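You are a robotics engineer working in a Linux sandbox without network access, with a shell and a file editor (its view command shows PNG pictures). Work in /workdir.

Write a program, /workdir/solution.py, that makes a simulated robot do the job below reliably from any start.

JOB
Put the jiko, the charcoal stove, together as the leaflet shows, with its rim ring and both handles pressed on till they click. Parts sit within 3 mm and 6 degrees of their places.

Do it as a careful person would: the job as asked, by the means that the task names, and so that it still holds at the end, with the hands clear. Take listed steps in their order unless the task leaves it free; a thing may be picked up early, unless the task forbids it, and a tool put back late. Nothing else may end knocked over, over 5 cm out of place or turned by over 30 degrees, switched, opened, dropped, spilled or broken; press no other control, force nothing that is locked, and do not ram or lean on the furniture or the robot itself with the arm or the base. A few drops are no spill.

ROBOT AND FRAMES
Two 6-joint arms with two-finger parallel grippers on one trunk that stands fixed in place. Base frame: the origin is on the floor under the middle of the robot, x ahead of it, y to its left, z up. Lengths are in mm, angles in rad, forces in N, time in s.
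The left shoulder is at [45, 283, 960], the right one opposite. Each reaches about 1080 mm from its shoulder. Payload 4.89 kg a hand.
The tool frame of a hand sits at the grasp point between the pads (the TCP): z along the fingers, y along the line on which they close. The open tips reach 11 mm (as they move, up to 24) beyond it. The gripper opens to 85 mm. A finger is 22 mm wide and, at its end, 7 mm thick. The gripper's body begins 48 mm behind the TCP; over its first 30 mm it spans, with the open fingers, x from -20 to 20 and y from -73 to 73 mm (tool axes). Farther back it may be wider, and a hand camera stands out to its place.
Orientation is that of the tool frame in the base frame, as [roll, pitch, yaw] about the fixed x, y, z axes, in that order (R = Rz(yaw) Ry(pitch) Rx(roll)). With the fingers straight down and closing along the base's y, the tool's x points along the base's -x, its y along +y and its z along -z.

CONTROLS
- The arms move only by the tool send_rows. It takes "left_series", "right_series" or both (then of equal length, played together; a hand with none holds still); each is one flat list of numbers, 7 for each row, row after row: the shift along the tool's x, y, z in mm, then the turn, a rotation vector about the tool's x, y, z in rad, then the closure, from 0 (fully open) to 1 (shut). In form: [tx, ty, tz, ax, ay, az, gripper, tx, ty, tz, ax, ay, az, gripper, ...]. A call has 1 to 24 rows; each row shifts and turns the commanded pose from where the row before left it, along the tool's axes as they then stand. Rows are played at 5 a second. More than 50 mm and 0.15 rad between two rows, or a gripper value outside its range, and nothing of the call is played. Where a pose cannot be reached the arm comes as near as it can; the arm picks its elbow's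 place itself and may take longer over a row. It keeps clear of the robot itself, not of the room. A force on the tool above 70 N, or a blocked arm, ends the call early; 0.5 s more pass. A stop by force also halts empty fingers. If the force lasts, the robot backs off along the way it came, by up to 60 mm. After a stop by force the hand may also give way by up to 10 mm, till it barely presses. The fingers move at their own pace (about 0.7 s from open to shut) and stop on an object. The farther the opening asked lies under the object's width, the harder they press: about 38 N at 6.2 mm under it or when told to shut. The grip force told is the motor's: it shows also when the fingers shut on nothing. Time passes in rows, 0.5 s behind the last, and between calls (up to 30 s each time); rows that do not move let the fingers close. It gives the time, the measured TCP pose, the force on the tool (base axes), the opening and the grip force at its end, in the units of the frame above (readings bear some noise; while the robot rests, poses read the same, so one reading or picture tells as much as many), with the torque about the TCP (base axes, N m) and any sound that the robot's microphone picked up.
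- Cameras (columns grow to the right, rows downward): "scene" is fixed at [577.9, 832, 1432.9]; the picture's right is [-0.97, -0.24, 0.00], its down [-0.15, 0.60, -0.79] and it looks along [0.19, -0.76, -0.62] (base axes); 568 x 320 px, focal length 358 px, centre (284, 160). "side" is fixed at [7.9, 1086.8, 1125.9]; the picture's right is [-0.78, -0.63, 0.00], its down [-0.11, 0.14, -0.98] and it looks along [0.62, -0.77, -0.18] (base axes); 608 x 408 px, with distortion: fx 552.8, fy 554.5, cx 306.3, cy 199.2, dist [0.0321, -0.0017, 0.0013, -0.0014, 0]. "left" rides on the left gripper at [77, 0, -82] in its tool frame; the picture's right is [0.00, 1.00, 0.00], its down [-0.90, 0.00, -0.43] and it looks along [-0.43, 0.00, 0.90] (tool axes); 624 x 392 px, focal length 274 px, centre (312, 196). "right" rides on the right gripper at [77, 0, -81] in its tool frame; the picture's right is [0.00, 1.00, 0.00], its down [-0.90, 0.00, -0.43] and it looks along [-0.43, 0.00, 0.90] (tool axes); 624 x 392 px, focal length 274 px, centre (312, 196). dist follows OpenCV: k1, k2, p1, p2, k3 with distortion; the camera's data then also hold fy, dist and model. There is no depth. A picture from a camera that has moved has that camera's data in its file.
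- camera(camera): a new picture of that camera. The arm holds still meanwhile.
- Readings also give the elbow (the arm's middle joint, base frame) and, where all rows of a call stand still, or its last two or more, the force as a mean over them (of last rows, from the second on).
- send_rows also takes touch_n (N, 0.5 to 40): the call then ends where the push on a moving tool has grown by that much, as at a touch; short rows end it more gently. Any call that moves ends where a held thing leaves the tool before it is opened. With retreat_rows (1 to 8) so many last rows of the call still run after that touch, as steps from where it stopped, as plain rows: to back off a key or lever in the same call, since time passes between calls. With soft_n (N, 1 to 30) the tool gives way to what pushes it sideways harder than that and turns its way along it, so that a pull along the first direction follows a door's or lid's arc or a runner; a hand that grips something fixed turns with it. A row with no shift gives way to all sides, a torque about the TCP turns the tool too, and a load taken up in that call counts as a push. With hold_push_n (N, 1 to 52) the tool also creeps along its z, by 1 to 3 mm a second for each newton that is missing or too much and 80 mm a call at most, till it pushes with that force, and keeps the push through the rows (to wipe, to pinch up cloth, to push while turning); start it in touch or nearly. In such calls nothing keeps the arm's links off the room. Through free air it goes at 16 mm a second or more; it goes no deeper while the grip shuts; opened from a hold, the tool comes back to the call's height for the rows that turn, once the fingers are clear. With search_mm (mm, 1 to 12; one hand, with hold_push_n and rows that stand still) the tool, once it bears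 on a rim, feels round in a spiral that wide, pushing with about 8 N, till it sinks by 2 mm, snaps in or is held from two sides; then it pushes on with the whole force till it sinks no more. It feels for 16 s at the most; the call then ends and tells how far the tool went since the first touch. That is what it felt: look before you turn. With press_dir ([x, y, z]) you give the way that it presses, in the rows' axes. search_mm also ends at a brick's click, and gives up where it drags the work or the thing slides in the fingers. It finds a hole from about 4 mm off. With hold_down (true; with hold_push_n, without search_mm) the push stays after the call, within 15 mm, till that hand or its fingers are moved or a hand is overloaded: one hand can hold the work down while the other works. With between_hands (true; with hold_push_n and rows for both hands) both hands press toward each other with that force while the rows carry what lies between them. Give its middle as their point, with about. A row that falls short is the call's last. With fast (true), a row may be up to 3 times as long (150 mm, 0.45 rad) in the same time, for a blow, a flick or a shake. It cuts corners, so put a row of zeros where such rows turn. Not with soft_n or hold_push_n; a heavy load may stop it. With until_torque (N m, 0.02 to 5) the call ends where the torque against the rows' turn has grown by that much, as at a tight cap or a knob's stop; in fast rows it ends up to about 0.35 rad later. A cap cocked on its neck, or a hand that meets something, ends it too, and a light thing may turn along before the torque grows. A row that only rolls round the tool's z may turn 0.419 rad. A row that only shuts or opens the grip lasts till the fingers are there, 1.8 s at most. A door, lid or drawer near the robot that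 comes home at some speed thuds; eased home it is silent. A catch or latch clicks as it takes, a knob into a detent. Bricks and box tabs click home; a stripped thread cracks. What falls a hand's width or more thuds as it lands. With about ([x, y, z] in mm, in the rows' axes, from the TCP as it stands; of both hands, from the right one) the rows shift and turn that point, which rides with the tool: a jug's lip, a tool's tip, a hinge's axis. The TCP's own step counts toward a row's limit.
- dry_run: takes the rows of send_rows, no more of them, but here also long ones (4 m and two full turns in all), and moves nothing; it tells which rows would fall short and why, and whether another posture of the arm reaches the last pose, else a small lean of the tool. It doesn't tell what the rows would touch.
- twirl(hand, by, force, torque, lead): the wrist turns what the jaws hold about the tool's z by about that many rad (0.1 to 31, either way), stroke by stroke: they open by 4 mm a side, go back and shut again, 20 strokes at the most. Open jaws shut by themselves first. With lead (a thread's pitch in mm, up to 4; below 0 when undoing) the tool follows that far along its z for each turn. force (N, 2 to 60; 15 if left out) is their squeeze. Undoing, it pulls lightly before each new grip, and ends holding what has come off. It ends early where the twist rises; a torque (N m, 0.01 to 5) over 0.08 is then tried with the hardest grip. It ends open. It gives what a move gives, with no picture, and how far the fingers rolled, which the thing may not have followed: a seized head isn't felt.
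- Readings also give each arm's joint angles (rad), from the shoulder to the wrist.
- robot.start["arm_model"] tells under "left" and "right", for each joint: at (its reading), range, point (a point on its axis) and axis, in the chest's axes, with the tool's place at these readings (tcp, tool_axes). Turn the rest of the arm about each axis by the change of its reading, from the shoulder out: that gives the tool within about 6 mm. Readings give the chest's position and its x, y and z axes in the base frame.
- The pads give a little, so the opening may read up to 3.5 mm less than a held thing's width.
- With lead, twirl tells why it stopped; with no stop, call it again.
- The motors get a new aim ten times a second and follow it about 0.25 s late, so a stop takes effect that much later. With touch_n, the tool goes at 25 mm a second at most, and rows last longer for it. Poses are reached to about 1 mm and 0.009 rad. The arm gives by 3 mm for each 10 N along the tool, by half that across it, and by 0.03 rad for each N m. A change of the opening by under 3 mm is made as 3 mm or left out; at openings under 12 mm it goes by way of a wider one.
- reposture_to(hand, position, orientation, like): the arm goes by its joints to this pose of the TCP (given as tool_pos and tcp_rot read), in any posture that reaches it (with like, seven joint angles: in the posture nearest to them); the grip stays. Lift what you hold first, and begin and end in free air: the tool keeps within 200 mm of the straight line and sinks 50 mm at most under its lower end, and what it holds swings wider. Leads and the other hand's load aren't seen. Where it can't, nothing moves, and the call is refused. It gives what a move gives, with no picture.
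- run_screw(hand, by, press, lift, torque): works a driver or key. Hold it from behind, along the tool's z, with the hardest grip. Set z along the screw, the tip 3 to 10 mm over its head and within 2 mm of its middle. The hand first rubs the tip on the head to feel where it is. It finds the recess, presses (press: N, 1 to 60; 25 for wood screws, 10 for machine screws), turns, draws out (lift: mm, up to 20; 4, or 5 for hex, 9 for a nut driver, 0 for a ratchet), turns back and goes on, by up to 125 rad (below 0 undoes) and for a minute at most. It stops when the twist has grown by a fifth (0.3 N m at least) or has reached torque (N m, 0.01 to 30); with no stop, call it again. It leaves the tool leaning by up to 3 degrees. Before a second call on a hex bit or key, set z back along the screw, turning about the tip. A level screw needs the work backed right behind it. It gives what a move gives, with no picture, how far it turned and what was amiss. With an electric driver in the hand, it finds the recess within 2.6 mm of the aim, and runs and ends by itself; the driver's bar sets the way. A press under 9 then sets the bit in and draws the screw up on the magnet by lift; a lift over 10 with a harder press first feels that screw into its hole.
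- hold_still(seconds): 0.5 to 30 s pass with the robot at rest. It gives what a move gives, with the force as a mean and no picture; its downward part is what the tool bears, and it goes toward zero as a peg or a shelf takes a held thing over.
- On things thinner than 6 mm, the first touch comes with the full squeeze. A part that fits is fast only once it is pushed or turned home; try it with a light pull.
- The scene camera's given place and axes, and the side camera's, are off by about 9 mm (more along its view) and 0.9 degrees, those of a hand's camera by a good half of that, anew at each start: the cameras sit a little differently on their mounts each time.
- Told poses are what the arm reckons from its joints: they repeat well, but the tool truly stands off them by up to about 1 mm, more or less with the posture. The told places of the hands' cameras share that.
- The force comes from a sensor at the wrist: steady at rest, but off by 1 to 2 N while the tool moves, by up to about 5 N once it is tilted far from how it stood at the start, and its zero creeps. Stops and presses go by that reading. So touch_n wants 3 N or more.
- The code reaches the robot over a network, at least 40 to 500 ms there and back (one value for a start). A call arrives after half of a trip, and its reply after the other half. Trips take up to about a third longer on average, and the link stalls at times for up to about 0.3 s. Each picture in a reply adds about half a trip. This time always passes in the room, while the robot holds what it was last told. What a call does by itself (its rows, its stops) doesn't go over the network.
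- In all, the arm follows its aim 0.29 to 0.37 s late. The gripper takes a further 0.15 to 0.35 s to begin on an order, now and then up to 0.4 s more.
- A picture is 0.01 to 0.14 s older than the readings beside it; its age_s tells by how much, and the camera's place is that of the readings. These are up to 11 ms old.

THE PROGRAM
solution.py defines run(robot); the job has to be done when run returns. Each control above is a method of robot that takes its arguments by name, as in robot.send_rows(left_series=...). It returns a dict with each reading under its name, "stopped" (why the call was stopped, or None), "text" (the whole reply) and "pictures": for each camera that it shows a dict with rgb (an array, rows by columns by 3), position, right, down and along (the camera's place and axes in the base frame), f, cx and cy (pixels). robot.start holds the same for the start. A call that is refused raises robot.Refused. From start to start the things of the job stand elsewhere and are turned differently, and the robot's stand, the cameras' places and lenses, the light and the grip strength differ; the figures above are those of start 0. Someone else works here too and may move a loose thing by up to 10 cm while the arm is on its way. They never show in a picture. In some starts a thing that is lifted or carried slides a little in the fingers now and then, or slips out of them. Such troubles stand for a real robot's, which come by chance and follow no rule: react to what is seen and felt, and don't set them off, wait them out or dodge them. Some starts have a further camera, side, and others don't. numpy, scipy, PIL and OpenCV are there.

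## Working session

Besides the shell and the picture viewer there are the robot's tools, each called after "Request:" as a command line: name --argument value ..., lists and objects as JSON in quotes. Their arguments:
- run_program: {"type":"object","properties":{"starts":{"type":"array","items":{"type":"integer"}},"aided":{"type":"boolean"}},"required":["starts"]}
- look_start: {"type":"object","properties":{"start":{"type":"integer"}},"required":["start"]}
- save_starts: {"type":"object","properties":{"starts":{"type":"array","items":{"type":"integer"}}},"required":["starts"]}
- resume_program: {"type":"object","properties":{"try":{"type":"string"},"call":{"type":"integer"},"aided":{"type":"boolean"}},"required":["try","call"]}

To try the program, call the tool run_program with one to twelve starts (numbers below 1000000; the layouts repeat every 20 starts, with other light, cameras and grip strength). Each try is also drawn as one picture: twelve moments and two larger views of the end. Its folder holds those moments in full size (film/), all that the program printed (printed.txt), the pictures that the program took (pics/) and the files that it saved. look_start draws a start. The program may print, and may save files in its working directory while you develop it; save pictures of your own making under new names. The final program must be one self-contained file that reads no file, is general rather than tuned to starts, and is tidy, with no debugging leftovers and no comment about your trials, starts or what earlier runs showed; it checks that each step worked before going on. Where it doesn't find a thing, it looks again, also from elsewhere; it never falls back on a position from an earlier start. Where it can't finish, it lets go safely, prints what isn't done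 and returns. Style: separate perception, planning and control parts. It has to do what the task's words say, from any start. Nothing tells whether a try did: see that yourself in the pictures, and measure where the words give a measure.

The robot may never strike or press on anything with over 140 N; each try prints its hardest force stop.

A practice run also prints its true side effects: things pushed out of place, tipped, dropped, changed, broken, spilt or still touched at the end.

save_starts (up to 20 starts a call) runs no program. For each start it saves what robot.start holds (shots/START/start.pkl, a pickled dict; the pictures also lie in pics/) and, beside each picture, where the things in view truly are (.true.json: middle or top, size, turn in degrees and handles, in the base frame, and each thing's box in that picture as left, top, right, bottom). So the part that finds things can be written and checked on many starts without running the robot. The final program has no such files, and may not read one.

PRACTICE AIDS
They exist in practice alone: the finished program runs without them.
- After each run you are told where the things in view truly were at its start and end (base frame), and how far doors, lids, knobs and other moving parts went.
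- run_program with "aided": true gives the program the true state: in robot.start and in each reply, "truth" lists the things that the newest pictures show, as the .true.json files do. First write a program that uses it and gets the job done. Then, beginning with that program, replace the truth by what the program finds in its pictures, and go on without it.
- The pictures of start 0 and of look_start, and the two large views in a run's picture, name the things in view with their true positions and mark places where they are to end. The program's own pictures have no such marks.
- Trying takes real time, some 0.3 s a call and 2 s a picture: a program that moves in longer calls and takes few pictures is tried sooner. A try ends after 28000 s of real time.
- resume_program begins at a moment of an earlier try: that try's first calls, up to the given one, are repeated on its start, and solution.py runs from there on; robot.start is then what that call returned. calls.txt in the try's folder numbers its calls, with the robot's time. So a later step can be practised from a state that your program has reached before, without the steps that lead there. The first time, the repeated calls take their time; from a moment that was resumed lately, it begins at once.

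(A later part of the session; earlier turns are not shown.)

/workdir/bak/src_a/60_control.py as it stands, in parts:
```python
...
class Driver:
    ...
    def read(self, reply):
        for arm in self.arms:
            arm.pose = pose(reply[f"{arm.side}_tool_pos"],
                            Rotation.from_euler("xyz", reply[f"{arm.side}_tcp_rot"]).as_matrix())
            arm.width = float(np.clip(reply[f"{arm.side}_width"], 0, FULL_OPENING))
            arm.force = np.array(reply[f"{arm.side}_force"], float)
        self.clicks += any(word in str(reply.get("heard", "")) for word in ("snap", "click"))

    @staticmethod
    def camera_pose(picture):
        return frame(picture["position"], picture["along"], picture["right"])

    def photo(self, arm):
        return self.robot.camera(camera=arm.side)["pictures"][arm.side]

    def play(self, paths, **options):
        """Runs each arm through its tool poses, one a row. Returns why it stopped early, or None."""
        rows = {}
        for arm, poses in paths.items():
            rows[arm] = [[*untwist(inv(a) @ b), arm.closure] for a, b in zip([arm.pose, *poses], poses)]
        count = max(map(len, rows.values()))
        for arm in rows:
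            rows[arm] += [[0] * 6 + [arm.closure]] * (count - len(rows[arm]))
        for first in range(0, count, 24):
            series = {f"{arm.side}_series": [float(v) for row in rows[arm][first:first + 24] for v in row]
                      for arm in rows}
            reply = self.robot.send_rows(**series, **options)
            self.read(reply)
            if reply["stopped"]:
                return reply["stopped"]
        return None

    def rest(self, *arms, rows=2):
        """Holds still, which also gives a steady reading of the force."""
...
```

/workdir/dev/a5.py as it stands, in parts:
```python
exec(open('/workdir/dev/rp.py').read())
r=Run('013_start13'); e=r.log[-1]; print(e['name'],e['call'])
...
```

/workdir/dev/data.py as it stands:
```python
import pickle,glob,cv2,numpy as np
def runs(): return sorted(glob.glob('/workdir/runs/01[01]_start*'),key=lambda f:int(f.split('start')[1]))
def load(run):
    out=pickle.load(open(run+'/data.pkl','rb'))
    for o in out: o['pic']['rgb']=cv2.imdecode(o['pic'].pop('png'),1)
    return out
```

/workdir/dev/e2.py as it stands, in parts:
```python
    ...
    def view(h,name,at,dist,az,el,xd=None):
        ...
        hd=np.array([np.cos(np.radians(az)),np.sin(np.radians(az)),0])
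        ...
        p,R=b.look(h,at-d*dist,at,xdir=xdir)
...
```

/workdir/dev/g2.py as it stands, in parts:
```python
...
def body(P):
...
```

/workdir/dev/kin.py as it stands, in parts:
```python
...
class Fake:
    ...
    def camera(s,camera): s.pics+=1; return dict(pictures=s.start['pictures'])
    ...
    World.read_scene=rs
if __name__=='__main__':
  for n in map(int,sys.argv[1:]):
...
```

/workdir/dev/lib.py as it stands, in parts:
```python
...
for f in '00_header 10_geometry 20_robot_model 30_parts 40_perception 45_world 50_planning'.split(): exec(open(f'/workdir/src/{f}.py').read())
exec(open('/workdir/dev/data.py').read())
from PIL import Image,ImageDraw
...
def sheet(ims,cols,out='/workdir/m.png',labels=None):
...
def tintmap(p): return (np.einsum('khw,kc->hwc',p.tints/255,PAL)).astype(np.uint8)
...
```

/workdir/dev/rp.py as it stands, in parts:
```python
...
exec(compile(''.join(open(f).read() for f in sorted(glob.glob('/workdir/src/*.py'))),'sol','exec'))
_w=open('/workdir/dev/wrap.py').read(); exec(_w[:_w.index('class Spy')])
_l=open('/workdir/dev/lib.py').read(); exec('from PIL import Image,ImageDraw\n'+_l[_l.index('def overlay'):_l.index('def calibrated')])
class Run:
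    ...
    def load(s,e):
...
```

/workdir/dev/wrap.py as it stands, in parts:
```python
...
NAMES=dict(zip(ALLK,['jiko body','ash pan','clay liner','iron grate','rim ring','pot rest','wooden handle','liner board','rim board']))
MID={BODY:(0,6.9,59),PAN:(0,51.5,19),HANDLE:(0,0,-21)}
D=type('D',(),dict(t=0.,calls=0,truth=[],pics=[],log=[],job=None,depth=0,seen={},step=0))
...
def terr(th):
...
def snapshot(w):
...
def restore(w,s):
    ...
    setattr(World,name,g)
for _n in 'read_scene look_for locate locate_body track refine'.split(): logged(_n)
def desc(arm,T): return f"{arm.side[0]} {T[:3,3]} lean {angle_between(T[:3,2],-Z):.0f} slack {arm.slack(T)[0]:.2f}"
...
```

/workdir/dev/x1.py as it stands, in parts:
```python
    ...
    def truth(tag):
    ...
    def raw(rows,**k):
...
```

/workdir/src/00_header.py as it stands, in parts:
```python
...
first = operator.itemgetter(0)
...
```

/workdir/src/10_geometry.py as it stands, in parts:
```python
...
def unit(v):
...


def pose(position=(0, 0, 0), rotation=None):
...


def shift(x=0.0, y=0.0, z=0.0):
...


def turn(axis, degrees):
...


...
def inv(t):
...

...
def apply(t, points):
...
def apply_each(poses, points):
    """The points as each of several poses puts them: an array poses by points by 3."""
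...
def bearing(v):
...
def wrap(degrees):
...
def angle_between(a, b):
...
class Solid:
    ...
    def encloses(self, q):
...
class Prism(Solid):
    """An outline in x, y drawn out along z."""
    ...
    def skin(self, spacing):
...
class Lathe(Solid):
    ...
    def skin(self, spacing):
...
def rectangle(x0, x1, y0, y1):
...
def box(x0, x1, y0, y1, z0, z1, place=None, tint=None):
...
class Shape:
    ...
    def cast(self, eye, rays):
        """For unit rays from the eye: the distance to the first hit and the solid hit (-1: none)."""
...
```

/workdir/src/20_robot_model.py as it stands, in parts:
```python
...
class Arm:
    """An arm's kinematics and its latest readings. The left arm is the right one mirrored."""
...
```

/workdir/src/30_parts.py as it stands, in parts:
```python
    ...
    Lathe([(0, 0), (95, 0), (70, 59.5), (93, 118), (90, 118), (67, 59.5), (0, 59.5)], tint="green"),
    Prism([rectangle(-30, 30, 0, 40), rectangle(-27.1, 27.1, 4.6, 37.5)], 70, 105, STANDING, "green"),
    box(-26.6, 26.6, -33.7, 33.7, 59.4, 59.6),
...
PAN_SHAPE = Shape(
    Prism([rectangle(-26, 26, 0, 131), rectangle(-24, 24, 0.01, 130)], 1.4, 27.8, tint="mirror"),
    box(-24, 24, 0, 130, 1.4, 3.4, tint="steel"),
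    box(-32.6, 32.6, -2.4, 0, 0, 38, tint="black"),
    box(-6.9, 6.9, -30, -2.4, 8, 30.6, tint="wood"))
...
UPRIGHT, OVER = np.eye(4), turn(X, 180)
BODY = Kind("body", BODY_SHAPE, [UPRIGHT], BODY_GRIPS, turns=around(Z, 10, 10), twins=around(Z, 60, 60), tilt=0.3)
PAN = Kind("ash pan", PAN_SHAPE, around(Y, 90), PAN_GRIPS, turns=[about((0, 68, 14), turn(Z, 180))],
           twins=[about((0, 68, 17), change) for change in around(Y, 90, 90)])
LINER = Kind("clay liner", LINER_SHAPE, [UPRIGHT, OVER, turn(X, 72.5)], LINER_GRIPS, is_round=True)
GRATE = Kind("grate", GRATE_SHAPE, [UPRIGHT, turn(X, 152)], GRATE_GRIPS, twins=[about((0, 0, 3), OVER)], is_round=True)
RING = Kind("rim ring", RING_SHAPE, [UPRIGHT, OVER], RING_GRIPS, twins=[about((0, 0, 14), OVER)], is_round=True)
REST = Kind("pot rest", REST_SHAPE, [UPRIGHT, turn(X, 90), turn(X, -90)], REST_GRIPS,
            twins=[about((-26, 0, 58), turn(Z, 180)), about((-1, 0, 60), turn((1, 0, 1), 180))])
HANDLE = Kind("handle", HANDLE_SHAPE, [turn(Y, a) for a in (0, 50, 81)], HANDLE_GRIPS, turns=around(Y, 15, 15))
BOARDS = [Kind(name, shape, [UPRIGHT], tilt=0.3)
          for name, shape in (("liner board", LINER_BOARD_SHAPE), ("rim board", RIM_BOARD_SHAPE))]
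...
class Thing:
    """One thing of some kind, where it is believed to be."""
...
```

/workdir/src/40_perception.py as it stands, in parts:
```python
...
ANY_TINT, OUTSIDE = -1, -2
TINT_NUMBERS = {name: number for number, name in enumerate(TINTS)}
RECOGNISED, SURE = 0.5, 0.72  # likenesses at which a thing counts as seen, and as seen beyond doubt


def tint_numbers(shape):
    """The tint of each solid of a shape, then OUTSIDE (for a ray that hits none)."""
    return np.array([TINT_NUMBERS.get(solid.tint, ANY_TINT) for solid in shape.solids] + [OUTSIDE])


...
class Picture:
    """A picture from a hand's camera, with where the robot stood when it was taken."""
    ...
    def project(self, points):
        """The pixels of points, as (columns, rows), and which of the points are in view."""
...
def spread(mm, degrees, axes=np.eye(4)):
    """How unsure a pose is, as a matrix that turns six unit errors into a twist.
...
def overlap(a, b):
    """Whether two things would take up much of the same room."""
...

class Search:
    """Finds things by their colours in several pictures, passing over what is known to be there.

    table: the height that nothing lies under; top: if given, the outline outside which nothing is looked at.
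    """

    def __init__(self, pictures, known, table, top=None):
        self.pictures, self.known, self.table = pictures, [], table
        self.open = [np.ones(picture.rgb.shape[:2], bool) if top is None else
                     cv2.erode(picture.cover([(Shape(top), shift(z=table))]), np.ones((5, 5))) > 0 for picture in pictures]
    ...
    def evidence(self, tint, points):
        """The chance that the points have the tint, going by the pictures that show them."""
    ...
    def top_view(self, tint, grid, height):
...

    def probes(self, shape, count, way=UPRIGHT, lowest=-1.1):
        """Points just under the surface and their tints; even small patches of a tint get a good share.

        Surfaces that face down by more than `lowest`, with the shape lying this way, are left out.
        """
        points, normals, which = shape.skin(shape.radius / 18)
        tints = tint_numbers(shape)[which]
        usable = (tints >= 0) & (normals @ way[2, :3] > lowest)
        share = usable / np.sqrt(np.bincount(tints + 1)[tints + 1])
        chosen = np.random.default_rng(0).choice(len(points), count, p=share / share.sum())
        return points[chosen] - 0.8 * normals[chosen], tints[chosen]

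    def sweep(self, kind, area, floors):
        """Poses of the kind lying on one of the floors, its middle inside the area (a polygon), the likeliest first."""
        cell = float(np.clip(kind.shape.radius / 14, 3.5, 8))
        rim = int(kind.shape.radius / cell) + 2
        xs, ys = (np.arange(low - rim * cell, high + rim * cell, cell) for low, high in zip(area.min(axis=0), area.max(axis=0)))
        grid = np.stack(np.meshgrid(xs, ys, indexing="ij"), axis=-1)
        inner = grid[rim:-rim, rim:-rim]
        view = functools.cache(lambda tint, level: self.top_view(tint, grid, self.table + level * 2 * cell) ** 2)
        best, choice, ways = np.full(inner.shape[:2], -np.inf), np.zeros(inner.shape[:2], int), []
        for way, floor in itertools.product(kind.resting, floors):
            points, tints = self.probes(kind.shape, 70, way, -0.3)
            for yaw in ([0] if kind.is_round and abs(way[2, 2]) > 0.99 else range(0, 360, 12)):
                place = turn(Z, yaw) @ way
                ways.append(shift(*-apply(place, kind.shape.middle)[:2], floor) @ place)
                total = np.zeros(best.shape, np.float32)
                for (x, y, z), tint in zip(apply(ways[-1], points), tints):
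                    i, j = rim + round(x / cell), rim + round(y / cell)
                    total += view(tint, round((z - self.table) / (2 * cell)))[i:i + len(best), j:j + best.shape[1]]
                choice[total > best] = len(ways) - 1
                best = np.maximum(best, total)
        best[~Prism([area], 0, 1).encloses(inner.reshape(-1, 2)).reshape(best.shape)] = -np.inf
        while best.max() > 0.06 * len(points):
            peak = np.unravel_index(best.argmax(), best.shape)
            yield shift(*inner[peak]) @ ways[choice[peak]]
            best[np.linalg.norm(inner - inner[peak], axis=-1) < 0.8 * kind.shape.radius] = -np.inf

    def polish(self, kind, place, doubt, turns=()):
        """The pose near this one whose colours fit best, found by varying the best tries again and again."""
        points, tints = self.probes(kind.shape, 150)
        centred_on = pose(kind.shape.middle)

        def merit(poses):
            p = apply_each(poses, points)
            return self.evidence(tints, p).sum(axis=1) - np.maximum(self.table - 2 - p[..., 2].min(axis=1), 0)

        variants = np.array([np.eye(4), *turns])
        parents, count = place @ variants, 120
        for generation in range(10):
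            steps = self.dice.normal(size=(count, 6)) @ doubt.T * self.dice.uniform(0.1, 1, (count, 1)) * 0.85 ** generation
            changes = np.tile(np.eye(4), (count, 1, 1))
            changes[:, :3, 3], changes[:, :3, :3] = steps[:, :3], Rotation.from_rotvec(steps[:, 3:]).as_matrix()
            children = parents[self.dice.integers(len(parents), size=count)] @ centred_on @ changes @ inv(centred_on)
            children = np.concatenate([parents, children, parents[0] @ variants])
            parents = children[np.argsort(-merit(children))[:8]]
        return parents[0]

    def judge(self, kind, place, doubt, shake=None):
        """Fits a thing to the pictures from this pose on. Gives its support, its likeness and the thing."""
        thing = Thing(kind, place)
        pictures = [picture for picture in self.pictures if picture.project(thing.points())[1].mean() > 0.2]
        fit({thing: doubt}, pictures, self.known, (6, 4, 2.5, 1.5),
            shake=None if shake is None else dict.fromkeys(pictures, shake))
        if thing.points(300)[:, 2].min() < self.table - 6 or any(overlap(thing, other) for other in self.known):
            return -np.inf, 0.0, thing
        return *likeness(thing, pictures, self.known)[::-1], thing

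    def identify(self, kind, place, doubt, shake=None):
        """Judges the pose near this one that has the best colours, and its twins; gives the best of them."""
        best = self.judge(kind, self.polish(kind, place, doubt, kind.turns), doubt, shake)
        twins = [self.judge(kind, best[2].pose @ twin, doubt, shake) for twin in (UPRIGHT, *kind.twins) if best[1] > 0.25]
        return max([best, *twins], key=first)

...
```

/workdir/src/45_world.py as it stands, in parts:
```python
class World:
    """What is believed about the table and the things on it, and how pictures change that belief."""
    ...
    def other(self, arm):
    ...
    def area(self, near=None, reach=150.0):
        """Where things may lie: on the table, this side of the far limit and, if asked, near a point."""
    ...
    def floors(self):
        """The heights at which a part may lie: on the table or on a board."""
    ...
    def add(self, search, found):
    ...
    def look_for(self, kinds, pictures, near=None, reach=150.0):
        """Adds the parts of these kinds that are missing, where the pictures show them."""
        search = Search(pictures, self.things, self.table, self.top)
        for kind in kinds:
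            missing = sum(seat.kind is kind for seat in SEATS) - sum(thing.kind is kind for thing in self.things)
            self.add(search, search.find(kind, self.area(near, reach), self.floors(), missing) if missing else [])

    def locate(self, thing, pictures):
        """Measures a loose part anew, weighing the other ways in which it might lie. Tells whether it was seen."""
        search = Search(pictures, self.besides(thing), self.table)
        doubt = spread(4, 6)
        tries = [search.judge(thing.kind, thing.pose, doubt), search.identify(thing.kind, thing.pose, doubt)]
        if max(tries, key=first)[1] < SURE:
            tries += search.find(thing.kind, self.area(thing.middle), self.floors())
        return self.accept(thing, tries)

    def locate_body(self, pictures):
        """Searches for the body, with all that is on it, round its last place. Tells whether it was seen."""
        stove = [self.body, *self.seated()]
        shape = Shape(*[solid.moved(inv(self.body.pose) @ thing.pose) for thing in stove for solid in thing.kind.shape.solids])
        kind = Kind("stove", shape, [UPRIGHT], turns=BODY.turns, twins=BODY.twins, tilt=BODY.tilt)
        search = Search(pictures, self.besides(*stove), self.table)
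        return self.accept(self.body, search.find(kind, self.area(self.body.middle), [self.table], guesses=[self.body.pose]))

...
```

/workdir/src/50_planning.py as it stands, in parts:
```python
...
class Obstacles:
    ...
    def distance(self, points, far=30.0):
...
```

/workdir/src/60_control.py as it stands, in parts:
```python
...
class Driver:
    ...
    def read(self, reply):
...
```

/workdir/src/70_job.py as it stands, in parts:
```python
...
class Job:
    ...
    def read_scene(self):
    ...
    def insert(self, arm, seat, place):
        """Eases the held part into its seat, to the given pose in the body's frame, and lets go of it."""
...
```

```bash
cd /workdir && cat > dev/ts.py <<'EOF'
# recall of read_scene over all survey sets
exec(open('/workdir/dev/rp.py').read())
exec(open('/workdir/dev/data.py').read())
def sets():
    for r in runs(): yield r
    for r in sorted(glob.glob('/workdir/runs/*/log.pkl')):
        n=r.split('/')[-2]
        if not os.path.exists(r.replace('log.pkl','noscene')): yield n
def get(r):
    if r.startswith('/'):
        d=load(r); arms=[Arm('left'),Arm('right')]; P=[]
        for o in d:
            for a,(p,w,m) in zip(arms,o['arms']): a.pose,a.width,a.mount=p,w,m
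            p=Picture(o['pic'],arms[o['side']=='right'],arms); p.name=o['name']; p.truth=o['truth']; P.append(p)
        S=[p for p in P if p.name=='survey']; B=[p for p in P if p.name=='body']
        if '115' not in r: S=S+B[1:3]+B[4:6]
        D.truth=list({(t['name'],tuple(t['centre'])):t for p in S for t in p.truth}.values())
        return World(arms),S
    R=Run(r); e=R.log[0]
    if e['name']!='read_scene': return None,None
    w,a,ps=R.load(e)
    if not D.truth:
        sys.path.insert(0,'/workdir/dev'); from lay import truth; D.truth=truth(int(r.split('start')[1])%20)
    return w,ps
_l=likeness
def likeness(t,p,o):
    v=_l(t,p,o); t.score=v; return v
if __name__=='__main__':
  k,n=map(int,sys.argv[1:3]); only=sys.argv[3:]
  for r in [r for r in sets() if not only or any(o in r for o in only)][k::n]:
    w,S=get(r)
    if w is None: continue
    t0=time.process_time(); w.read_scene(S); s=f'{r[-12:]:12s} {time.process_time()-t0:3.0f}s '
    for kind,cnt in ((BODY,1),(PAN,1),(LINER,1),(GRATE,1),(RING,1),(REST,3),(HANDLE,2),(BOARDS[0],1),(BOARDS[1],1)):
        ts=[t for t in w.things if t.kind is kind]; s+=f' {kind.name[:3] if kind not in (REST,RING) else kind.name[4:7]}:'
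        for t in ts:
            c=apply(t.pose,np.array(MID.get(kind,kind.shape.middle))); tr=min([u for u in D.truth if u['name']==NAMES[kind]] or [dict(centre=c,tilt=0,yaw=0)],key=lambda u:np.linalg.norm(c-u['centre']))
            e=np.linalg.norm(c-tr['centre']); a=abs(angle_between(t.pose[:3,2],Z)-tr['tilt']); y=0 if kind.is_round or kind is HANDLE else abs(wrap(bearing(t.pose[:3,0])-tr['yaw']))
            s+=f"{t.score[0]*100:.0f}"+(f'!{e:.0f},{a:.0f},{y:.0f}!' if e>5 or a>15 or y>10 else '')+' '
        s+='MISS '*(cnt-len(ts))
    print(s,flush=True)
EOF
python - <<'EOF'
p='/workdir/src/30_parts.py'; s=open(p).read()
s=s.replace('''    Prism([rectangle(-26, 26, 0, 131), rectangle(-24, 24, 0.01, 130)], 1.4, 27.8, tint="mirror"),
    box(-24, 24, 0, 130, 1.4, 3.4, tint="steel"),
''','''    Prism([rectangle(-26, 26, 0, 131), rectangle(-24, 24, 0.01, 130.9)], 0.5, 27.8, tint="mirror"),
    Prism([[(-26, 131), (26, 131), (23.3, 137), (-23.3, 137)]], 3, 25.5, tint="mirror"),
    box(-24, 24, 0, 131, 0.5, 3, tint="steel"),
''')
s=s.replace("rectangle(-27.1, 27.1, 4.6, 37.5)","rectangle(-27.1, 27.1, 3.6, 37.5)")
open(p,'w').write(s)
EOF
(python dev/ts.py 0 2 > /tmp/a0 & python dev/ts.py 1 2 > /tmp/a1; wait); cat /tmp/a0 /tmp/a1
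```

```text
s/010_start2  14s  bod:84  ash:MISS  cla:87  gra:94  rin:92  res:85 83 79  han:82 83  lin:80  rim:94 
/010_start13  14s  bod:88  ash:75  cla:89  gra:95  rin:92  res:83 68 60  han:63!41,168,0! MISS  lin:92  rim:97 
011_start103  12s  bod:89  ash:MISS  cla:86  gra:96  rin:94  res:90 61!755,68,91! 54!763,40,46!  han:88 88  lin:86  rim:97 
011_start105  13s  bod:89  ash:57!18,9,10!  cla:85  gra:95  rin:91  res:94 90 85  han:92 93  lin:86  rim:94 
011_start107  12s  bod:78  ash:MISS  cla:84  gra:95  rin:89  res:80 76 61  han:90 87  lin:87  rim:96 
011_start109  11s  bod:88  ash:72  cla:89  gra:95  rin:92  res:89 83 91  han:92 86  lin:88  rim:95 
011_start115   9s  bod:88  ash:76!6,169,179!  cla:91  gra:93  rin:92  res:84 82 71!8,5,179!  han:89 MISS  lin:88  rim:98 
011_start117  12s  bod:89  ash:MISS  cla:88  gra:93  rin:94  res:91 81 85  han:89 91  lin:85  rim:93 
012_start0    12s  bod:79  ash:85  cla:87  gra:91  rin:91  res:MISS MISS MISS  han:84 86  lin:87  rim:93 
012_start13   13s  bod:85  ash:85  cla:88  gra:94  rin:93  res:68 56 50  han:52!40,148,0! MISS  lin:93  rim:96 
/010_start10  11s  bod:85  ash:MISS  cla:88  gra:94  rin:95  res:89 90 MISS  han:88 88  lin:80  rim:91 
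/010_start14  13s  bod:70  ash:MISS  cla:86  gra:94  rin:92  res:88 85 88  han:86 MISS  lin:90  rim:94 
011_start104  14s  bod:89  ash:76!5,178,180!  cla:89  gra:96  rin:90  res:84 76 63  han:93 MISS  lin:90  rim:97 
011_start106  13s  bod:88  ash:MISS  cla:87  gra:95  rin:92  res:94 86 80  han:88 84  lin:87  rim:92 
011_start108  11s  bod:86  ash:87  cla:88  gra:96  rin:94  res:89 79 83  han:84 51!28,83,0!  lin:85  rim:94 
011_start112  14s  bod:67  ash:MISS  cla:88  gra:93  rin:91  res:84 85 82  han:86 MISS  lin:84  rim:97 
011_start116  12s  bod:88  ash:MISS  cla:86  gra:96  rin:92  res:91 84 88  han:89 89  lin:89  rim:97 
011_start119  12s  bod:88  ash:60!1,180,180!  cla:87  gra:94  rin:92  res:90 90 85  han:94 83  lin:90  rim:97 
012_start1    13s  bod:85  ash:MISS  cla:89  gra:92  rin:92  res:74 78 67  han:89 90  lin:84  rim:94 
012_start5    13s  bod:83  ash:MISS  cla:89  gra:96  rin:89  res:72 MISS MISS  han:88 89  lin:84  rim:96 
```

```bash
cd /workdir && cat > dev/ts2.py <<'EOF'
# cache calibrated worlds (before the small parts are looked for)
exec(open('/workdir/dev/ts.py').read().split("if __name__")[0])
def cached(r):
    w,S=get(r)
    if w is None: return None,None
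    f='/workdir/dev/cache/'+r.split('/')[-1]+'.pkl'
    if not os.path.exists(f):
        w.look_for=lambda *a:None; w.read_scene(S); del w.look_for; pickle.dump(snapshot(w),open(f,'wb'))
    restore(w,pickle.load(open(f,'rb')))
    for p in S: p.nudge=np.eye(4)
    return w,S
def tpose(t,kind):
    R=turn(Z,t['yaw'])
    if kind is HANDLE: R=R@turn(Y,t['tilt'])
    return shift(*t['centre'])@R@shift(*-np.array(MID.get(kind,kind.shape.middle)))
if __name__=='__main__':
  ims=[];lab=[]
  for r in sets():
    w,S=cached(r)
    if w is None: continue
    t=[t for t in D.truth if t['name']=='ash pan'][0]; c=np.array(t['centre'])
    ps=sorted([p for p in S if p.project(c[None])[1][0]],key=lambda p:np.linalg.norm(p.camera[:3,3]-c))
    p=ps[0]; ims.append(raw(p,c,(160,160),1,.8)); q=copy.copy(p); q.rgb=tintmap(p); ims.append(raw(q,c,(160,160),1,1)); lab+=[r[-8:],str(len(ps))]
  sheet(ims,8,labels=lab)
EOF
mkdir -p dev/cache; python dev/ts2.py
```

```text
(no output)
```

View /workdir/m.png

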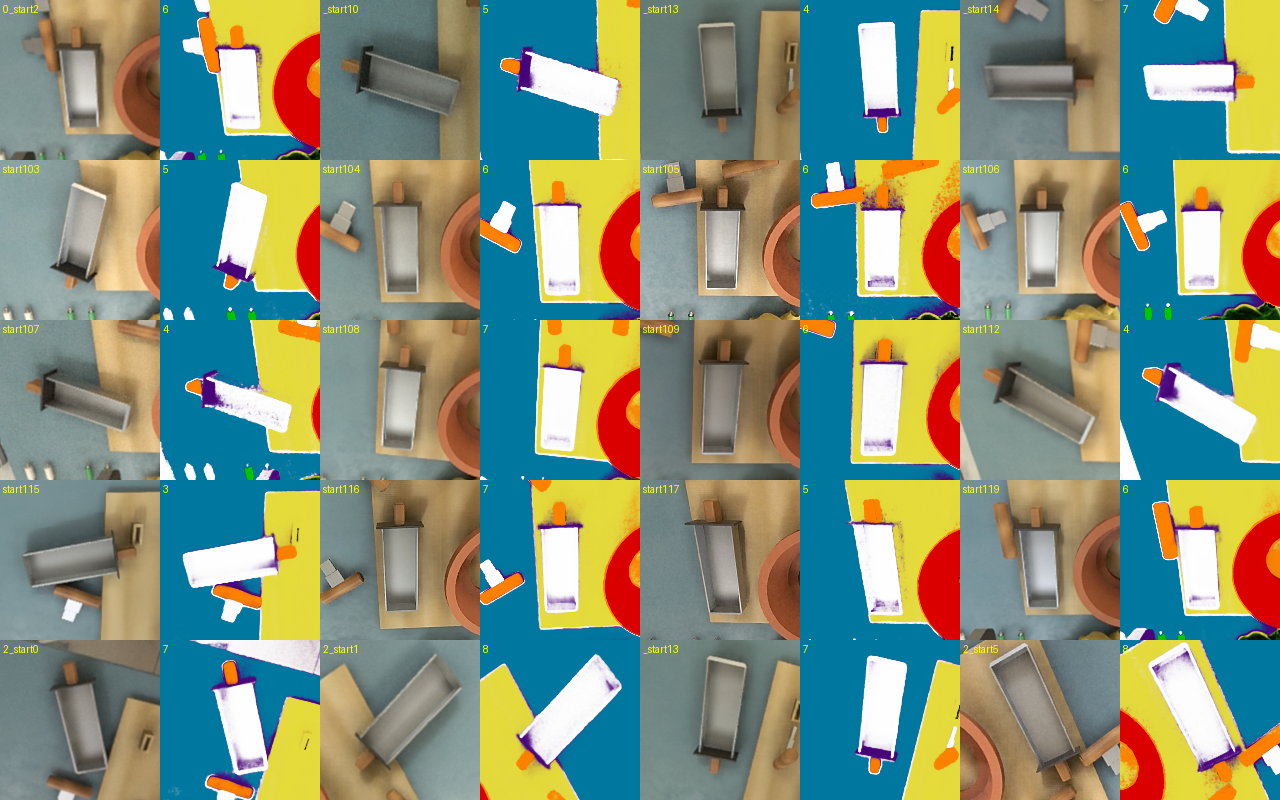

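```bash
cd /workdir && cat > dev/ts3.py <<'EOF'
exec(open('/workdir/dev/ts2.py').read().rsplit("if __name__",1)[0])
kind={'pan':PAN,'rest':REST,'handle':HANDLE}[sys.argv[1]]
for r in [r for r in sets() if any(r.endswith(o) for o in sys.argv[2:])]:
    w,S=cached(r); s=Search(S,w.things,w.table,w.top); print(r)
    doubt = spread((6, 6, min(6, 5 * kind.tilt) + np.ptp(w.floors()) / 12), (kind.tilt, kind.tilt, 10))
    for t in D.truth:
        if t['name']==NAMES[kind]:
            b=s.judge(kind,tpose(t,kind),doubt); print('  truth',t['centre'],t['tilt'],f'{b[0]:.0f}/{b[1]:.2f}',terr(b[2]))
    for place in itertools.islice(s.sweep(kind,w.area(),w.floors()),7):
        p=s.polish(kind,place,doubt,kind.turns); b=s.identify(kind,place,doubt)
        print('  ',terr(Thing(kind,place)),'| polish',terr(Thing(kind,p)),f'| {b[0]:.0f}/{b[1]:.2f}',terr(b[2]))
EOF
python dev/ts3.py pan 010_start2 start106 012_start1 start119 | cut -c1-230
```

```text
/workdir/runs/010_start2
  truth [878.0, -478.0, 768.0] 0 159/0.71 err [-1.3 -0.7  0.3] yaw 1 tilt 1/0
   err [ 0.7 -3.6 -0.2] yaw 175 tilt 180/0 | polish err [ 0.4  1.9 -1.9] yaw -176 tilt 177/0 | 160/0.72 err [-1.3 -0.7  0.2] yaw 0 tilt 1/0
   err [172.9 430.1   5.4] yaw -89 tilt 90/0 | polish err [193.8 382.5   9.6] yaw -97 tilt 112/0 | -170/0.24 err [199.3 374.4  11.5] yaw 102 tilt 11/0
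   err [178.6 583.4   5.4] yaw -113 tilt 90/0 | polish err [178.4 585.8   3.4] yaw 129 tilt 88/0 | -inf/0.00 err [176.7 582.5 -11.1] yaw -134 tilt 129/0
   err [180.2 249.6  13.4] yaw -65 tilt 90/0 | polish err [177.9 267.1  15.8] yaw -127 tilt 77/0 | -inf/0.00 err [186.6 269.3   2.8] yaw -148 tilt 86/0
   err [159.4 341.1  13.4] yaw -101 tilt 90/0 | polish err [167.  381.9   1. ] yaw 106 tilt 129/0 | -199/0.06 err [159.6 389.9  13.2] yaw 89 tilt 120/0
   err [83.2 -9.8  5.4] yaw 19 tilt 90/0 | polish err [ 27.8 -21.7   2.2] yaw 9 tilt 66/0 | -149/0.13 err [ 26.8 -22.3   4.2] yaw 21 tilt 76/0
   err [159.8 511.2   5.4] yaw -89 tilt 90/0 | polish err [158.2 514.1  -1.4] yaw -90 tilt 110/0 | -inf/0.00 err [148.8 509.4   2.5] yaw -127 tilt 118/0
/workdir/runs/011_start106
  truth [891.0, -375.0, 768.0] 0 329/0.86 err [-1.5  0.4  0.5] yaw -0 tilt 1/0
   err [-5.6 21.3  5.4] yaw -163 tilt 90/0 | polish err [-2.3 16.8 10. ] yaw -148 tilt 112/0 | -88/0.39 err [-5.4 18.4 17.4] yaw 15 tilt 14/0
   err [147.2 373.4  13.4] yaw -79 tilt 90/0 | polish err [165.9 373.7  14.5] yaw -66 tilt 121/0 | -241/0.23 err [169.8 376.7  14.3] yaw -58 tilt 125/0
   err [146.8 455.9   5.4] yaw -91 tilt 90/0 | polish err [155.8 454.7   6.1] yaw -83 tilt 82/0 | -293/0.09 err [153.1 444.1   5.8] yaw 68 tilt 116/0
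   err [139.4 279.    5.4] yaw -67 tilt 90/0 | polish err [155.3 267.8   9.5] yaw -158 tilt 90/0 | -116/0.41 err [171.7 273.4   6.7] yaw 24 tilt 93/0
   err [145.6 589.7  13.4] yaw -127 tilt 90/0 | polish err [160.9 618.8  11.8] yaw 37 tilt 103/0 | -210/0.09 err [163.6 620.3   1.6] yaw 98 tilt 101/0
   err [ 50.6 -30.7   5.4] yaw -7 tilt 90/0 | polish err [ -2.  -15.3  10. ] yaw 118 tilt 97/0 | -inf/0.00 err [-0.5 -8.7 10.9] yaw 51 tilt 79/0
   err [-62.7 -32.5  13.4] yaw -91 tilt 90/0 | polish err [-56.4 -47.4  10.1] yaw -12 tilt 96/0 | -inf/0.00 err [-53.2 -49.4   9. ] yaw -20 tilt 101/0
/workdir/runs/011_start119
  truth [877.0, -478.0, 768.0] 0 260/0.82 err [-0.3 -1.3 -0.1] yaw 0 tilt 1/0
   err [ 1.7 -7.6 -0.6] yaw -5 tilt 0/0 | polish err [ 1.3 -3.4  8.7] yaw -2 tilt 16/0 | 262/0.82 err [-0.3 -1.4 -0.1] yaw 0 tilt 1/0
   err [187.  321.4  13. ] yaw -89 tilt 90/0 | polish err [191.1 313.2   2.6] yaw 127 tilt 111/0 | -191/0.15 err [184.7 307.7  12.3] yaw 149 tilt 99/0
   err [207.  245.5   5. ] yaw -77 tilt 90/0 | polish err [196.9 279.4   3. ] yaw -177 tilt 92/0 | -inf/0.00 err [207.9 278.8  -0.8] yaw 130 tilt 110/0
   err [186.6 559.6   5. ] yaw -101 tilt 90/0 | polish err [184.6 552.4  -5.9] yaw -118 tilt 105/0 | -inf/0.00 err [182.4 552.2 -16.1] yaw -109 tilt 113/0
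   err [207.  393.4   5. ] yaw -101 tilt 90/0 | polish err [202.5 367.3   2. ] yaw -139 tilt 118/0 | -174/0.07 err [197.1 354.2   7.9] yaw -152 tilt 99/0
   err [207.4 635.4   5. ] yaw -113 tilt 90/0 | polish err [204.7 595.9   0.5] yaw -145 tilt 126/0 | -inf/0.00 err [193.2 585.8   9.1] yaw -153 tilt 124/0
   err [84.2 -7.2  5. ] yaw 19 tilt 90/0 | polish err [ 32.4 -25.3   4.3] yaw -19 tilt 78/0 | -165/0.17 err [ 41.1 -18.2   6.5] yaw -9 tilt 75/0
012_start1
  truth [850.0, -442.0, 766.0] 5 341/0.83 err [-0.4  1.  -0.6] yaw -0 tilt 4/5
   err [186.  447.7   7.8] yaw -8 tilt 90/5 | polish err [192.5 439.5  -3.8] yaw -26 tilt 110/5 | -inf/0.00 err [191.1 437.1  -2.8] yaw -27 tilt 111/5
   err [ 1.5 -0.1  2.2] yaw 4 tilt 0/5 | polish err [-2.2  0.7 -0. ] yaw -1 tilt 4/5 | 342/0.84 err [-0.4  0.9 -0.6] yaw -0 tilt 4/5
   err [172.5 611.3   7.8] yaw -20 tilt 90/5 | polish err [171.1 650.3   1.3] yaw 177 tilt 115/5 | -inf/0.00 err [174.3 646.3   0.6] yaw 176 tilt 122/5
   err [166.  523.6  15.8] yaw -20 tilt 90/5 | polish err [173.2 481.2  10.3] yaw 7 tilt 98/5 | -70/0.10 err [181.  479.2  12.4] yaw -15 tilt 122/5
   err [186.  336.4  15.8] yaw -8 tilt 90/5 | polish err [173.  370.3   4.1] yaw -148 tilt 124/5 | -inf/0.00 err [184.2 356.8   7. ] yaw -95 tilt 91/5
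   err [172.5 693.8   7.8] yaw -20 tilt 90/5 | polish err [177.5 650.1   6.3] yaw 31 tilt 93/5 | -inf/0.00 err [183.3 651.8   7. ] yaw 19 tilt 101/5
   err [-87.3  76.4   2.2] yaw -116 tilt 0/5 | polish err [-92.6  72.    9.6] yaw -117 tilt 2/5 | -219/0.10 err [-94.4  71.1   3. ] yaw -116 tilt 10/5
```

```bash
cd /workdir && python - <<'EOF'
p='/workdir/src/40_perception.py'; s=open(p).read()
s=s.replace('''def tint_numbers(shape):
    """The tint of each solid of a shape, then OUTSIDE (for a ray that hits none)."""
    return np.array([TINT_NUMBERS.get(solid.tint, ANY_TINT) for solid in shape.solids] + [OUTSIDE])
''','''def tint_numbers(shape, mirror=ANY_TINT):
    """The tint of each solid of a shape, then OUTSIDE (for a ray that hits none). Mirroring ones get the given tint."""
    numbers = {**TINT_NUMBERS, "mirror": mirror, None: ANY_TINT}
    return np.array([numbers[solid.tint] for solid in shape.solids] + [OUTSIDE])
''')
a=s.index('    def probes(self'); b=s.index('    def sweep(self')
s=s[:a]+'''    @staticmethod
    @functools.lru_cache(maxsize=100)
    def probes(shape, count):
        """Points, tints and weights: just under the surface the tint should show, a little way outside it should not.

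        Even small patches of a tint get a good share of the points.
        """
        points, normals, which = shape.skin(shape.radius / 18)
        tints = tint_numbers(shape, TINT_NUMBERS["steel"])[which]
        share = (tints >= 0) / np.sqrt(np.bincount(tints + 1)[tints + 1])
        outside = points + HALO * normals
        dice = np.random.default_rng(0)
        inner, outer = (dice.choice(len(points), count, p=p / p.sum())
                        for p in (share, share * (shape.distance(outside) > 0.9 * HALO)))
        return (np.concatenate([points[inner] - 0.8 * normals[inner], outside[outer]]), tints[np.r_[inner, outer]],
                np.repeat([1 / count, -0.7 / count], count))

'''+s[b:]
s=s.replace('''        for way, floor in itertools.product(kind.resting, floors):
            points, tints = self.probes(kind.shape, 70, way, -0.3)
''','''        points, tints, weights = self.probes(kind.shape, 60)
        for way, floor in itertools.product(kind.resting, floors):
''')
s=s.replace('''                for (x, y, z), tint in zip(apply(ways[-1], points), tints):
                    i, j = rim + round(x / cell), rim + round(y / cell)
                    total += view(tint, round((z - self.table) / (2 * cell)))[i:i + len(best), j:j + best.shape[1]]
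''','''                for (x, y, z), tint, weight in zip(apply(ways[-1], points), tints, weights):
                    i, j = rim + round(x / cell), rim + round(y / cell)
                    total += float(weight) * view(tint, round((z - self.table) / (2 * cell)))[i:i + len(best), j:j + best.shape[1]]
''')
s=s.replace("rim = int(kind.shape.radius / cell) + 2","rim = int((kind.shape.radius + HALO) / cell) + 2")
s=s.replace("while best.max() > 0.06 * len(points):","while best.max() > 0.03:")
s=s.replace('''        points, tints = self.probes(kind.shape, 150)
''','''        points, tints, weights = self.probes(kind.shape, 120)
''')
s=s.replace('''            return self.evidence(tints, p).sum(axis=1) - np.maximum(self.table - 2 - p[..., 2].min(axis=1), 0)
''','''            return self.evidence(tints, p) ** 2 @ weights - np.maximum(self.table - 2 - p[:, weights > 0, 2].min(axis=1), 0) / 100
''')
s=s.replace('''RECOGNISED, SURE =''','''HALO = 9.0  # how far round a thing its tint should no longer show
RECOGNISED, SURE =''')
open(p,'w').write(s)
EOF
(python dev/ts.py 0 2 > /tmp/a0 & python dev/ts.py 1 2 > /tmp/a1; wait); cat /tmp/a0 /tmp/a1
```

```text
s/010_start2  15s  bod:84  ash:69  cla:86  gra:MISS  rin:92  res:MISS MISS MISS  han:90 80  lin:78  rim:94 
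/010_start13  13s  bod:88  ash:75  cla:89  gra:93  rin:92  res:83 68 63!8,3,1!  han:65!20,56,0! 50!20,0,0!  lin:92  rim:97 
011_start103  11s  bod:89  ash:81  cla:88  gra:95  rin:94  res:91 82 89  han:89 87  lin:84  rim:97 
011_start105  13s  bod:84  ash:MISS  cla:85  gra:95  rin:90  res:95 91 85  han:92 91  lin:86  rim:94 
011_start107  13s  bod:77  ash:83  cla:84  gra:95  rin:90  res:80 77 58!2,88,109!  han:90 86  lin:87  rim:96 
011_start109  11s  bod:89  ash:88  cla:89  gra:95  rin:93  res:89 84 89  han:93 85  lin:88  rim:95 
011_start115   9s  bod:87  ash:MISS  cla:91  gra:93  rin:93  res:85 83 82!5,1,1!  han:86 59!39,165,0!  lin:88  rim:98 
011_start117  11s  bod:89  ash:89  cla:89  gra:94  rin:95  res:91 82 86  han:89 92  lin:85  rim:93 
012_start0    17s  bod:53  ash:84  cla:87  gra:91  rin:90  res:67 63 MISS  han:84 86  lin:87  rim:92 
012_start13   17s  bod:51!4,0,29!  ash:MISS  cla:88  gra:94  rin:93  res:69 56 53  han:62!34,107,0! MISS  lin:93  rim:96 
/010_start10   4s  bod:MISS  ash:MISS  cla:MISS  gra:MISS  rin:MISS  res:MISS MISS MISS  han:MISS MISS  lin:MISS  rim:MISS 
/010_start14   2s  bod:MISS  ash:MISS  cla:MISS  gra:MISS  rin:MISS  res:MISS MISS MISS  han:MISS MISS  lin:MISS  rim:MISS 
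011_start104  14s  bod:90  ash:85  cla:89  gra:95  rin:90  res:84 76 64  han:94 77!11,20,0!  lin:90  rim:95 
011_start106  14s  bod:88  ash:MISS  cla:87  gra:94  rin:92  res:94 83 80  han:89 84  lin:85  rim:93 
011_start108  11s  bod:86  ash:85  cla:88  gra:96  rin:94  res:90 80 84  han:83 77!10,24,0!  lin:87  rim:93 
011_start112  13s  bod:80  ash:MISS  cla:88  gra:50!25,178,0!  rin:91  res:84 85 83  han:93 83  lin:88  rim:97 
011_start116   2s  bod:MISS  ash:MISS  cla:MISS  gra:MISS  rin:MISS  res:MISS MISS MISS  han:MISS MISS  lin:MISS  rim:MISS 
011_start119  15s  bod:87  ash:82  cla:87  gra:MISS  rin:91  res:MISS MISS MISS  han:91 68!40,98,0!  lin:87  rim:96 
012_start1    14s  bod:85  ash:MISS  cla:89  gra:92  rin:92  res:73 78 67  han:89 90  lin:84  rim:94 
012_start5    17s  bod:83  ash:MISS  cla:89  gra:96  rin:90  res:72 58 61  han:89 88  lin:84  rim:96 
```

```bash
cd /workdir && python - <<'EOF'
p='/workdir/src/40_perception.py'; s=open(p).read()
a=s.index('    @staticmethod\n    @functools.lru_cache(maxsize=100)\n    def probes'); b=s.index('    def judge(self')
s=s[:a]+'''    def sweep(self, kind, area, floors):
        """The spots inside the area (a polygon) where the kind may lie on one of the floors, the likeliest first.

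        Each spot comes as a list of poses, one for each way of lying that fits there.
        """
        cell = float(np.clip(kind.shape.radius / 14, 3.5, 8))
        rim = int((kind.shape.radius + HALO) / cell) + 2
        xs, ys = (np.arange(low - rim * cell, high + rim * cell, cell) for low, high in zip(area.min(axis=0), area.max(axis=0)))
        grid = np.stack(np.meshgrid(xs, ys, indexing="ij"), axis=-1)
        inner = grid[rim:-rim, rim:-rim]
        view = functools.cache(lambda tint, level: self.top_view(tint, grid, self.table + level * 2 * cell) ** 2)
        best = np.full((len(kind.resting), *inner.shape[:2]), -np.inf)
        choice, places = np.zeros(best.shape, int), []
        for w, way in enumerate(kind.resting):
            samples = [(*probes(kind.shape, 60), 1 / 60), (*halo(kind.shape, 30, way), -0.6 / 30)]
            for floor, yaw in itertools.product(floors, [0] if kind.is_round and abs(way[2, 2]) > 0.99 else range(0, 360, 12)):
                place = turn(Z, yaw) @ way
                places.append(shift(*-apply(place, kind.shape.middle)[:2], floor) @ place)
                total = np.zeros(inner.shape[:2], np.float32)
                for points, tints, weight in samples:
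                    for (x, y, z), tint in zip(apply(places[-1], points), tints):
                        i, j = rim + round(x / cell), rim + round(y / cell)
                        total += weight * view(tint, round((z - self.table) / (2 * cell)))[i:i + len(total), j:j + total.shape[1]]
                choice[w][total > best[w]] = len(places) - 1
                best[w] = np.maximum(best[w], total)
        best[:, ~Prism([area], 0, 1).encloses(inner.reshape(-1, 2)).reshape(inner.shape[:2])] = -np.inf
        while best.max() > 0.03:
            peak = np.unravel_index(best.argmax(), best.shape)[1:]
            near = np.linalg.norm(inner - inner[peak], axis=-1) < 0.8 * kind.shape.radius
            tops = [(score[near].max(), score[near].argmax(), chosen[near]) for score, chosen in zip(best, choice)]
            yield [shift(*inner[near][i]) @ places[chosen[i]] for score, i, chosen in tops if score > 0.7 * best.max()]
            best[:, near] = -np.inf

    def polish(self, kind, place, doubt, turns=()):
        """The pose near this one whose colours fit best, found by varying the best tries again and again."""
        points, tints = probes(kind.shape, 150)
        centred_on = pose(kind.shape.middle)

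        def merit(poses):
            p = apply_each(poses, points)
            return self.evidence(tints, p).sum(axis=1) - np.maximum(self.table - 2 - p[..., 2].min(axis=1), 0)

        variants = np.array([np.eye(4), *turns])
        parents, count = place @ variants, 120
        for generation in range(10):
            steps = self.dice.normal(size=(count, 6)) @ doubt.T * self.dice.uniform(0.1, 1, (count, 1)) * 0.85 ** generation
            changes = np.tile(np.eye(4), (count, 1, 1))
            changes[:, :3, 3], changes[:, :3, :3] = steps[:, :3], Rotation.from_rotvec(steps[:, 3:]).as_matrix()
            children = parents[self.dice.integers(len(parents), size=count)] @ centred_on @ changes @ inv(centred_on)
            children = np.concatenate([parents, children, parents[0] @ variants])
            parents = children[np.argsort(-merit(children))[:8]]
        return parents[0]

'''+s[b:]
a=s.index('    def identify(self')
s=s[:a]+'''    def identify(self, kind, places, doubt, shake=None):
        """Judges these poses and those near them with the best colours, then the twins of the best. Gives the best of all."""
        places = [*places, *(self.polish(kind, place, doubt, kind.turns) for place in places)]
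        best = max((self.judge(kind, place, doubt, shake) for place in places), key=first)
        twins = [self.judge(kind, best[2].pose @ twin, doubt, shake) for twin in (UPRIGHT, *kind.twins) if best[1] > 0.25]
        return max([best, *twins], key=first)

    def find(self, kind, area, floors, count=1, guesses=(), shake=None):
        """Up to `count` things of this kind that the pictures show well, each with its support and likeness."""
        found = []
        doubt = spread((6, 6, min(6, 5 * kind.tilt) + np.ptp(floors) / 12), (kind.tilt, kind.tilt, 10))
        for places in itertools.chain(guesses, itertools.islice(self.sweep(kind, area, floors), count + 4)):
            best = self.identify(kind, places, doubt, shake)
            rivals = [other for other in found if overlap(best[2], other[2])]
            if best[1] > RECOGNISED and all(best[0] > other[0] for other in rivals):
                found = sorted([best, *(other for other in found if other not in rivals)], key=first, reverse=True)[:count]
            if len(found) == count and all(share > SURE for _, share, _ in found):
                break
        return found


'''
s=s.replace('''class Search:
''','''def sample_tints(shape, count, usable=True):
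    """Some of the usable points of the skin, their normals and their tints; even small patches of a tint get a good share."""
    points, normals, which = shape.skin(shape.radius / 18)
    tints = tint_numbers(shape, TINT_NUMBERS["steel"])[which]
    share = usable * (tints >= 0) / np.sqrt(np.bincount(tints + 1)[tints + 1])
    chosen = np.random.default_rng(0).choice(len(points), count, p=share / share.sum())
    return points[chosen], normals[chosen], tints[chosen]


def probes(shape, count):
    """Points just under the surface, and the tints that should show there."""
    points, normals, tints = sample_tints(shape, count)
    return points - 0.8 * normals, tints


def halo(shape, count, way):
    """Points beside a shape that lies this way, and the tints that should not show there."""
    points, normals, _ = shape.skin(shape.radius / 18)
    overhead = shape.middle + 5000 * way[2, :3]
    beside = np.isinf(shape.cast(overhead, unit(points + 0.6 * HALO * normals - overhead))[0])
    points, normals, tints = sample_tints(shape, count, beside)
    return points + HALO * normals, tints


class Search:
''')
open(p,'w').write(s)
p='/workdir/src/45_world.py'; s=open(p).read()
s=s.replace("search.identify(thing.kind, thing.pose, doubt)]","search.identify(thing.kind, [thing.pose], doubt)]")
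s=s.replace("tries = [search.judge(thing.kind, thing.pose, doubt), search.identify(thing.kind, [thing.pose], doubt)]","tries = [search.identify(thing.kind, [thing.pose], doubt)]")
s=s.replace("guesses=[self.body.pose]","guesses=[[self.body.pose]]")
s=s.replace('''            self.add(search, search.find(kind, self.area(near, reach), self.floors(), missing) if missing else [])
''','''            stands = [[board.pose @ place] for board in self.things for held, place in board.kind.stands if held is kind]
            self.add(search, search.find(kind, self.area(near, reach), self.floors(), missing, stands) if missing else [])
''')
open(p,'w').write(s)
EOF
python - <<'EOF'
exec(open('/workdir/dev/ts2.py').read().rsplit("if __name__",1)[0])
for r in ['012_start13','012_start0','012_start1','/workdir/runs/011_start115','/workdir/runs/011_start108','/workdir/runs/011_start104','/workdir/runs/010_start14']:
    w,S=get(r); f='/workdir/dev/cache/'+r.split('/')[-1]+'.pkl'; restore(w,pickle.load(open(f,'rb')))
    for b in w.things:
        if b.kind in BOARDS:
            for t in D.truth:
                k={'pot rest':REST,'wooden handle':HANDLE}.get(t['name'])
                if k and t['tilt']<10 and (k is REST)==(b.kind is BOARDS[1]):
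                    q=inv(b.pose)@tpose(t,k); print(r[-8:],k.name,q[:3,3],bearing(q[:3,0]).round())
EOF
```

```text
_start13 handle [  29.6 -104.6   63.2] 0.0
_start13 pot rest [ -57.5 -120.     8.8] -0.0
_start13 pot rest [  29.5 -120.5    8.6] -0.0
_start13 pot rest [ 116.5 -119.9    8.3] -0.0
2_start0 pot rest [ -57.6 -119.8    8.6] 0.0
2_start0 pot rest [  29.5 -119.2    8.5] 0.0
2_start0 pot rest [ 116.5 -119.7    8.4] 0.0
2_start1 pot rest [ -57.6 -120.     8.6] 0.0
2_start1 pot rest [  30.  -120.3    8.6] 0.0
2_start1 pot rest [ 116.6 -120.4    8.6] 0.0
start115 handle [  28.5 -104.7   65.8] -0.0
start115 pot rest [ -57.6 -120.1   11.5] -0.0
start115 pot rest [  29.6 -119.4   11.2] -0.0
start115 pot rest [ 115.8 -119.8   10.9] -0.0
start108 pot rest [ -56.6 -119.8    8.2] -0.0
start108 pot rest [  30.1 -119.9    8. ] -0.0
start108 pot rest [ 116.8 -120.1    7.7] -0.0
start108 handle [  29.2 -104.    63. ] -0.0
start104 pot rest [ -57.2 -119.7    8.2] -0.0
start104 pot rest [  30.  -119.9    8. ] -0.0
start104 pot rest [ 117.3 -120.     7.7] -0.0
start104 handle [  39.9 -123.9   60.8] -78.0
_start14 handle [  15.2 -123.3   60.3] 180.0
_start14 pot rest [ -58.  -119.2    8.3] 0.0
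_start14 pot rest [  29.2 -119.2    7.8] 0.0
_start14 pot rest [ 116.3 -119.2    7.2] 0.0
```

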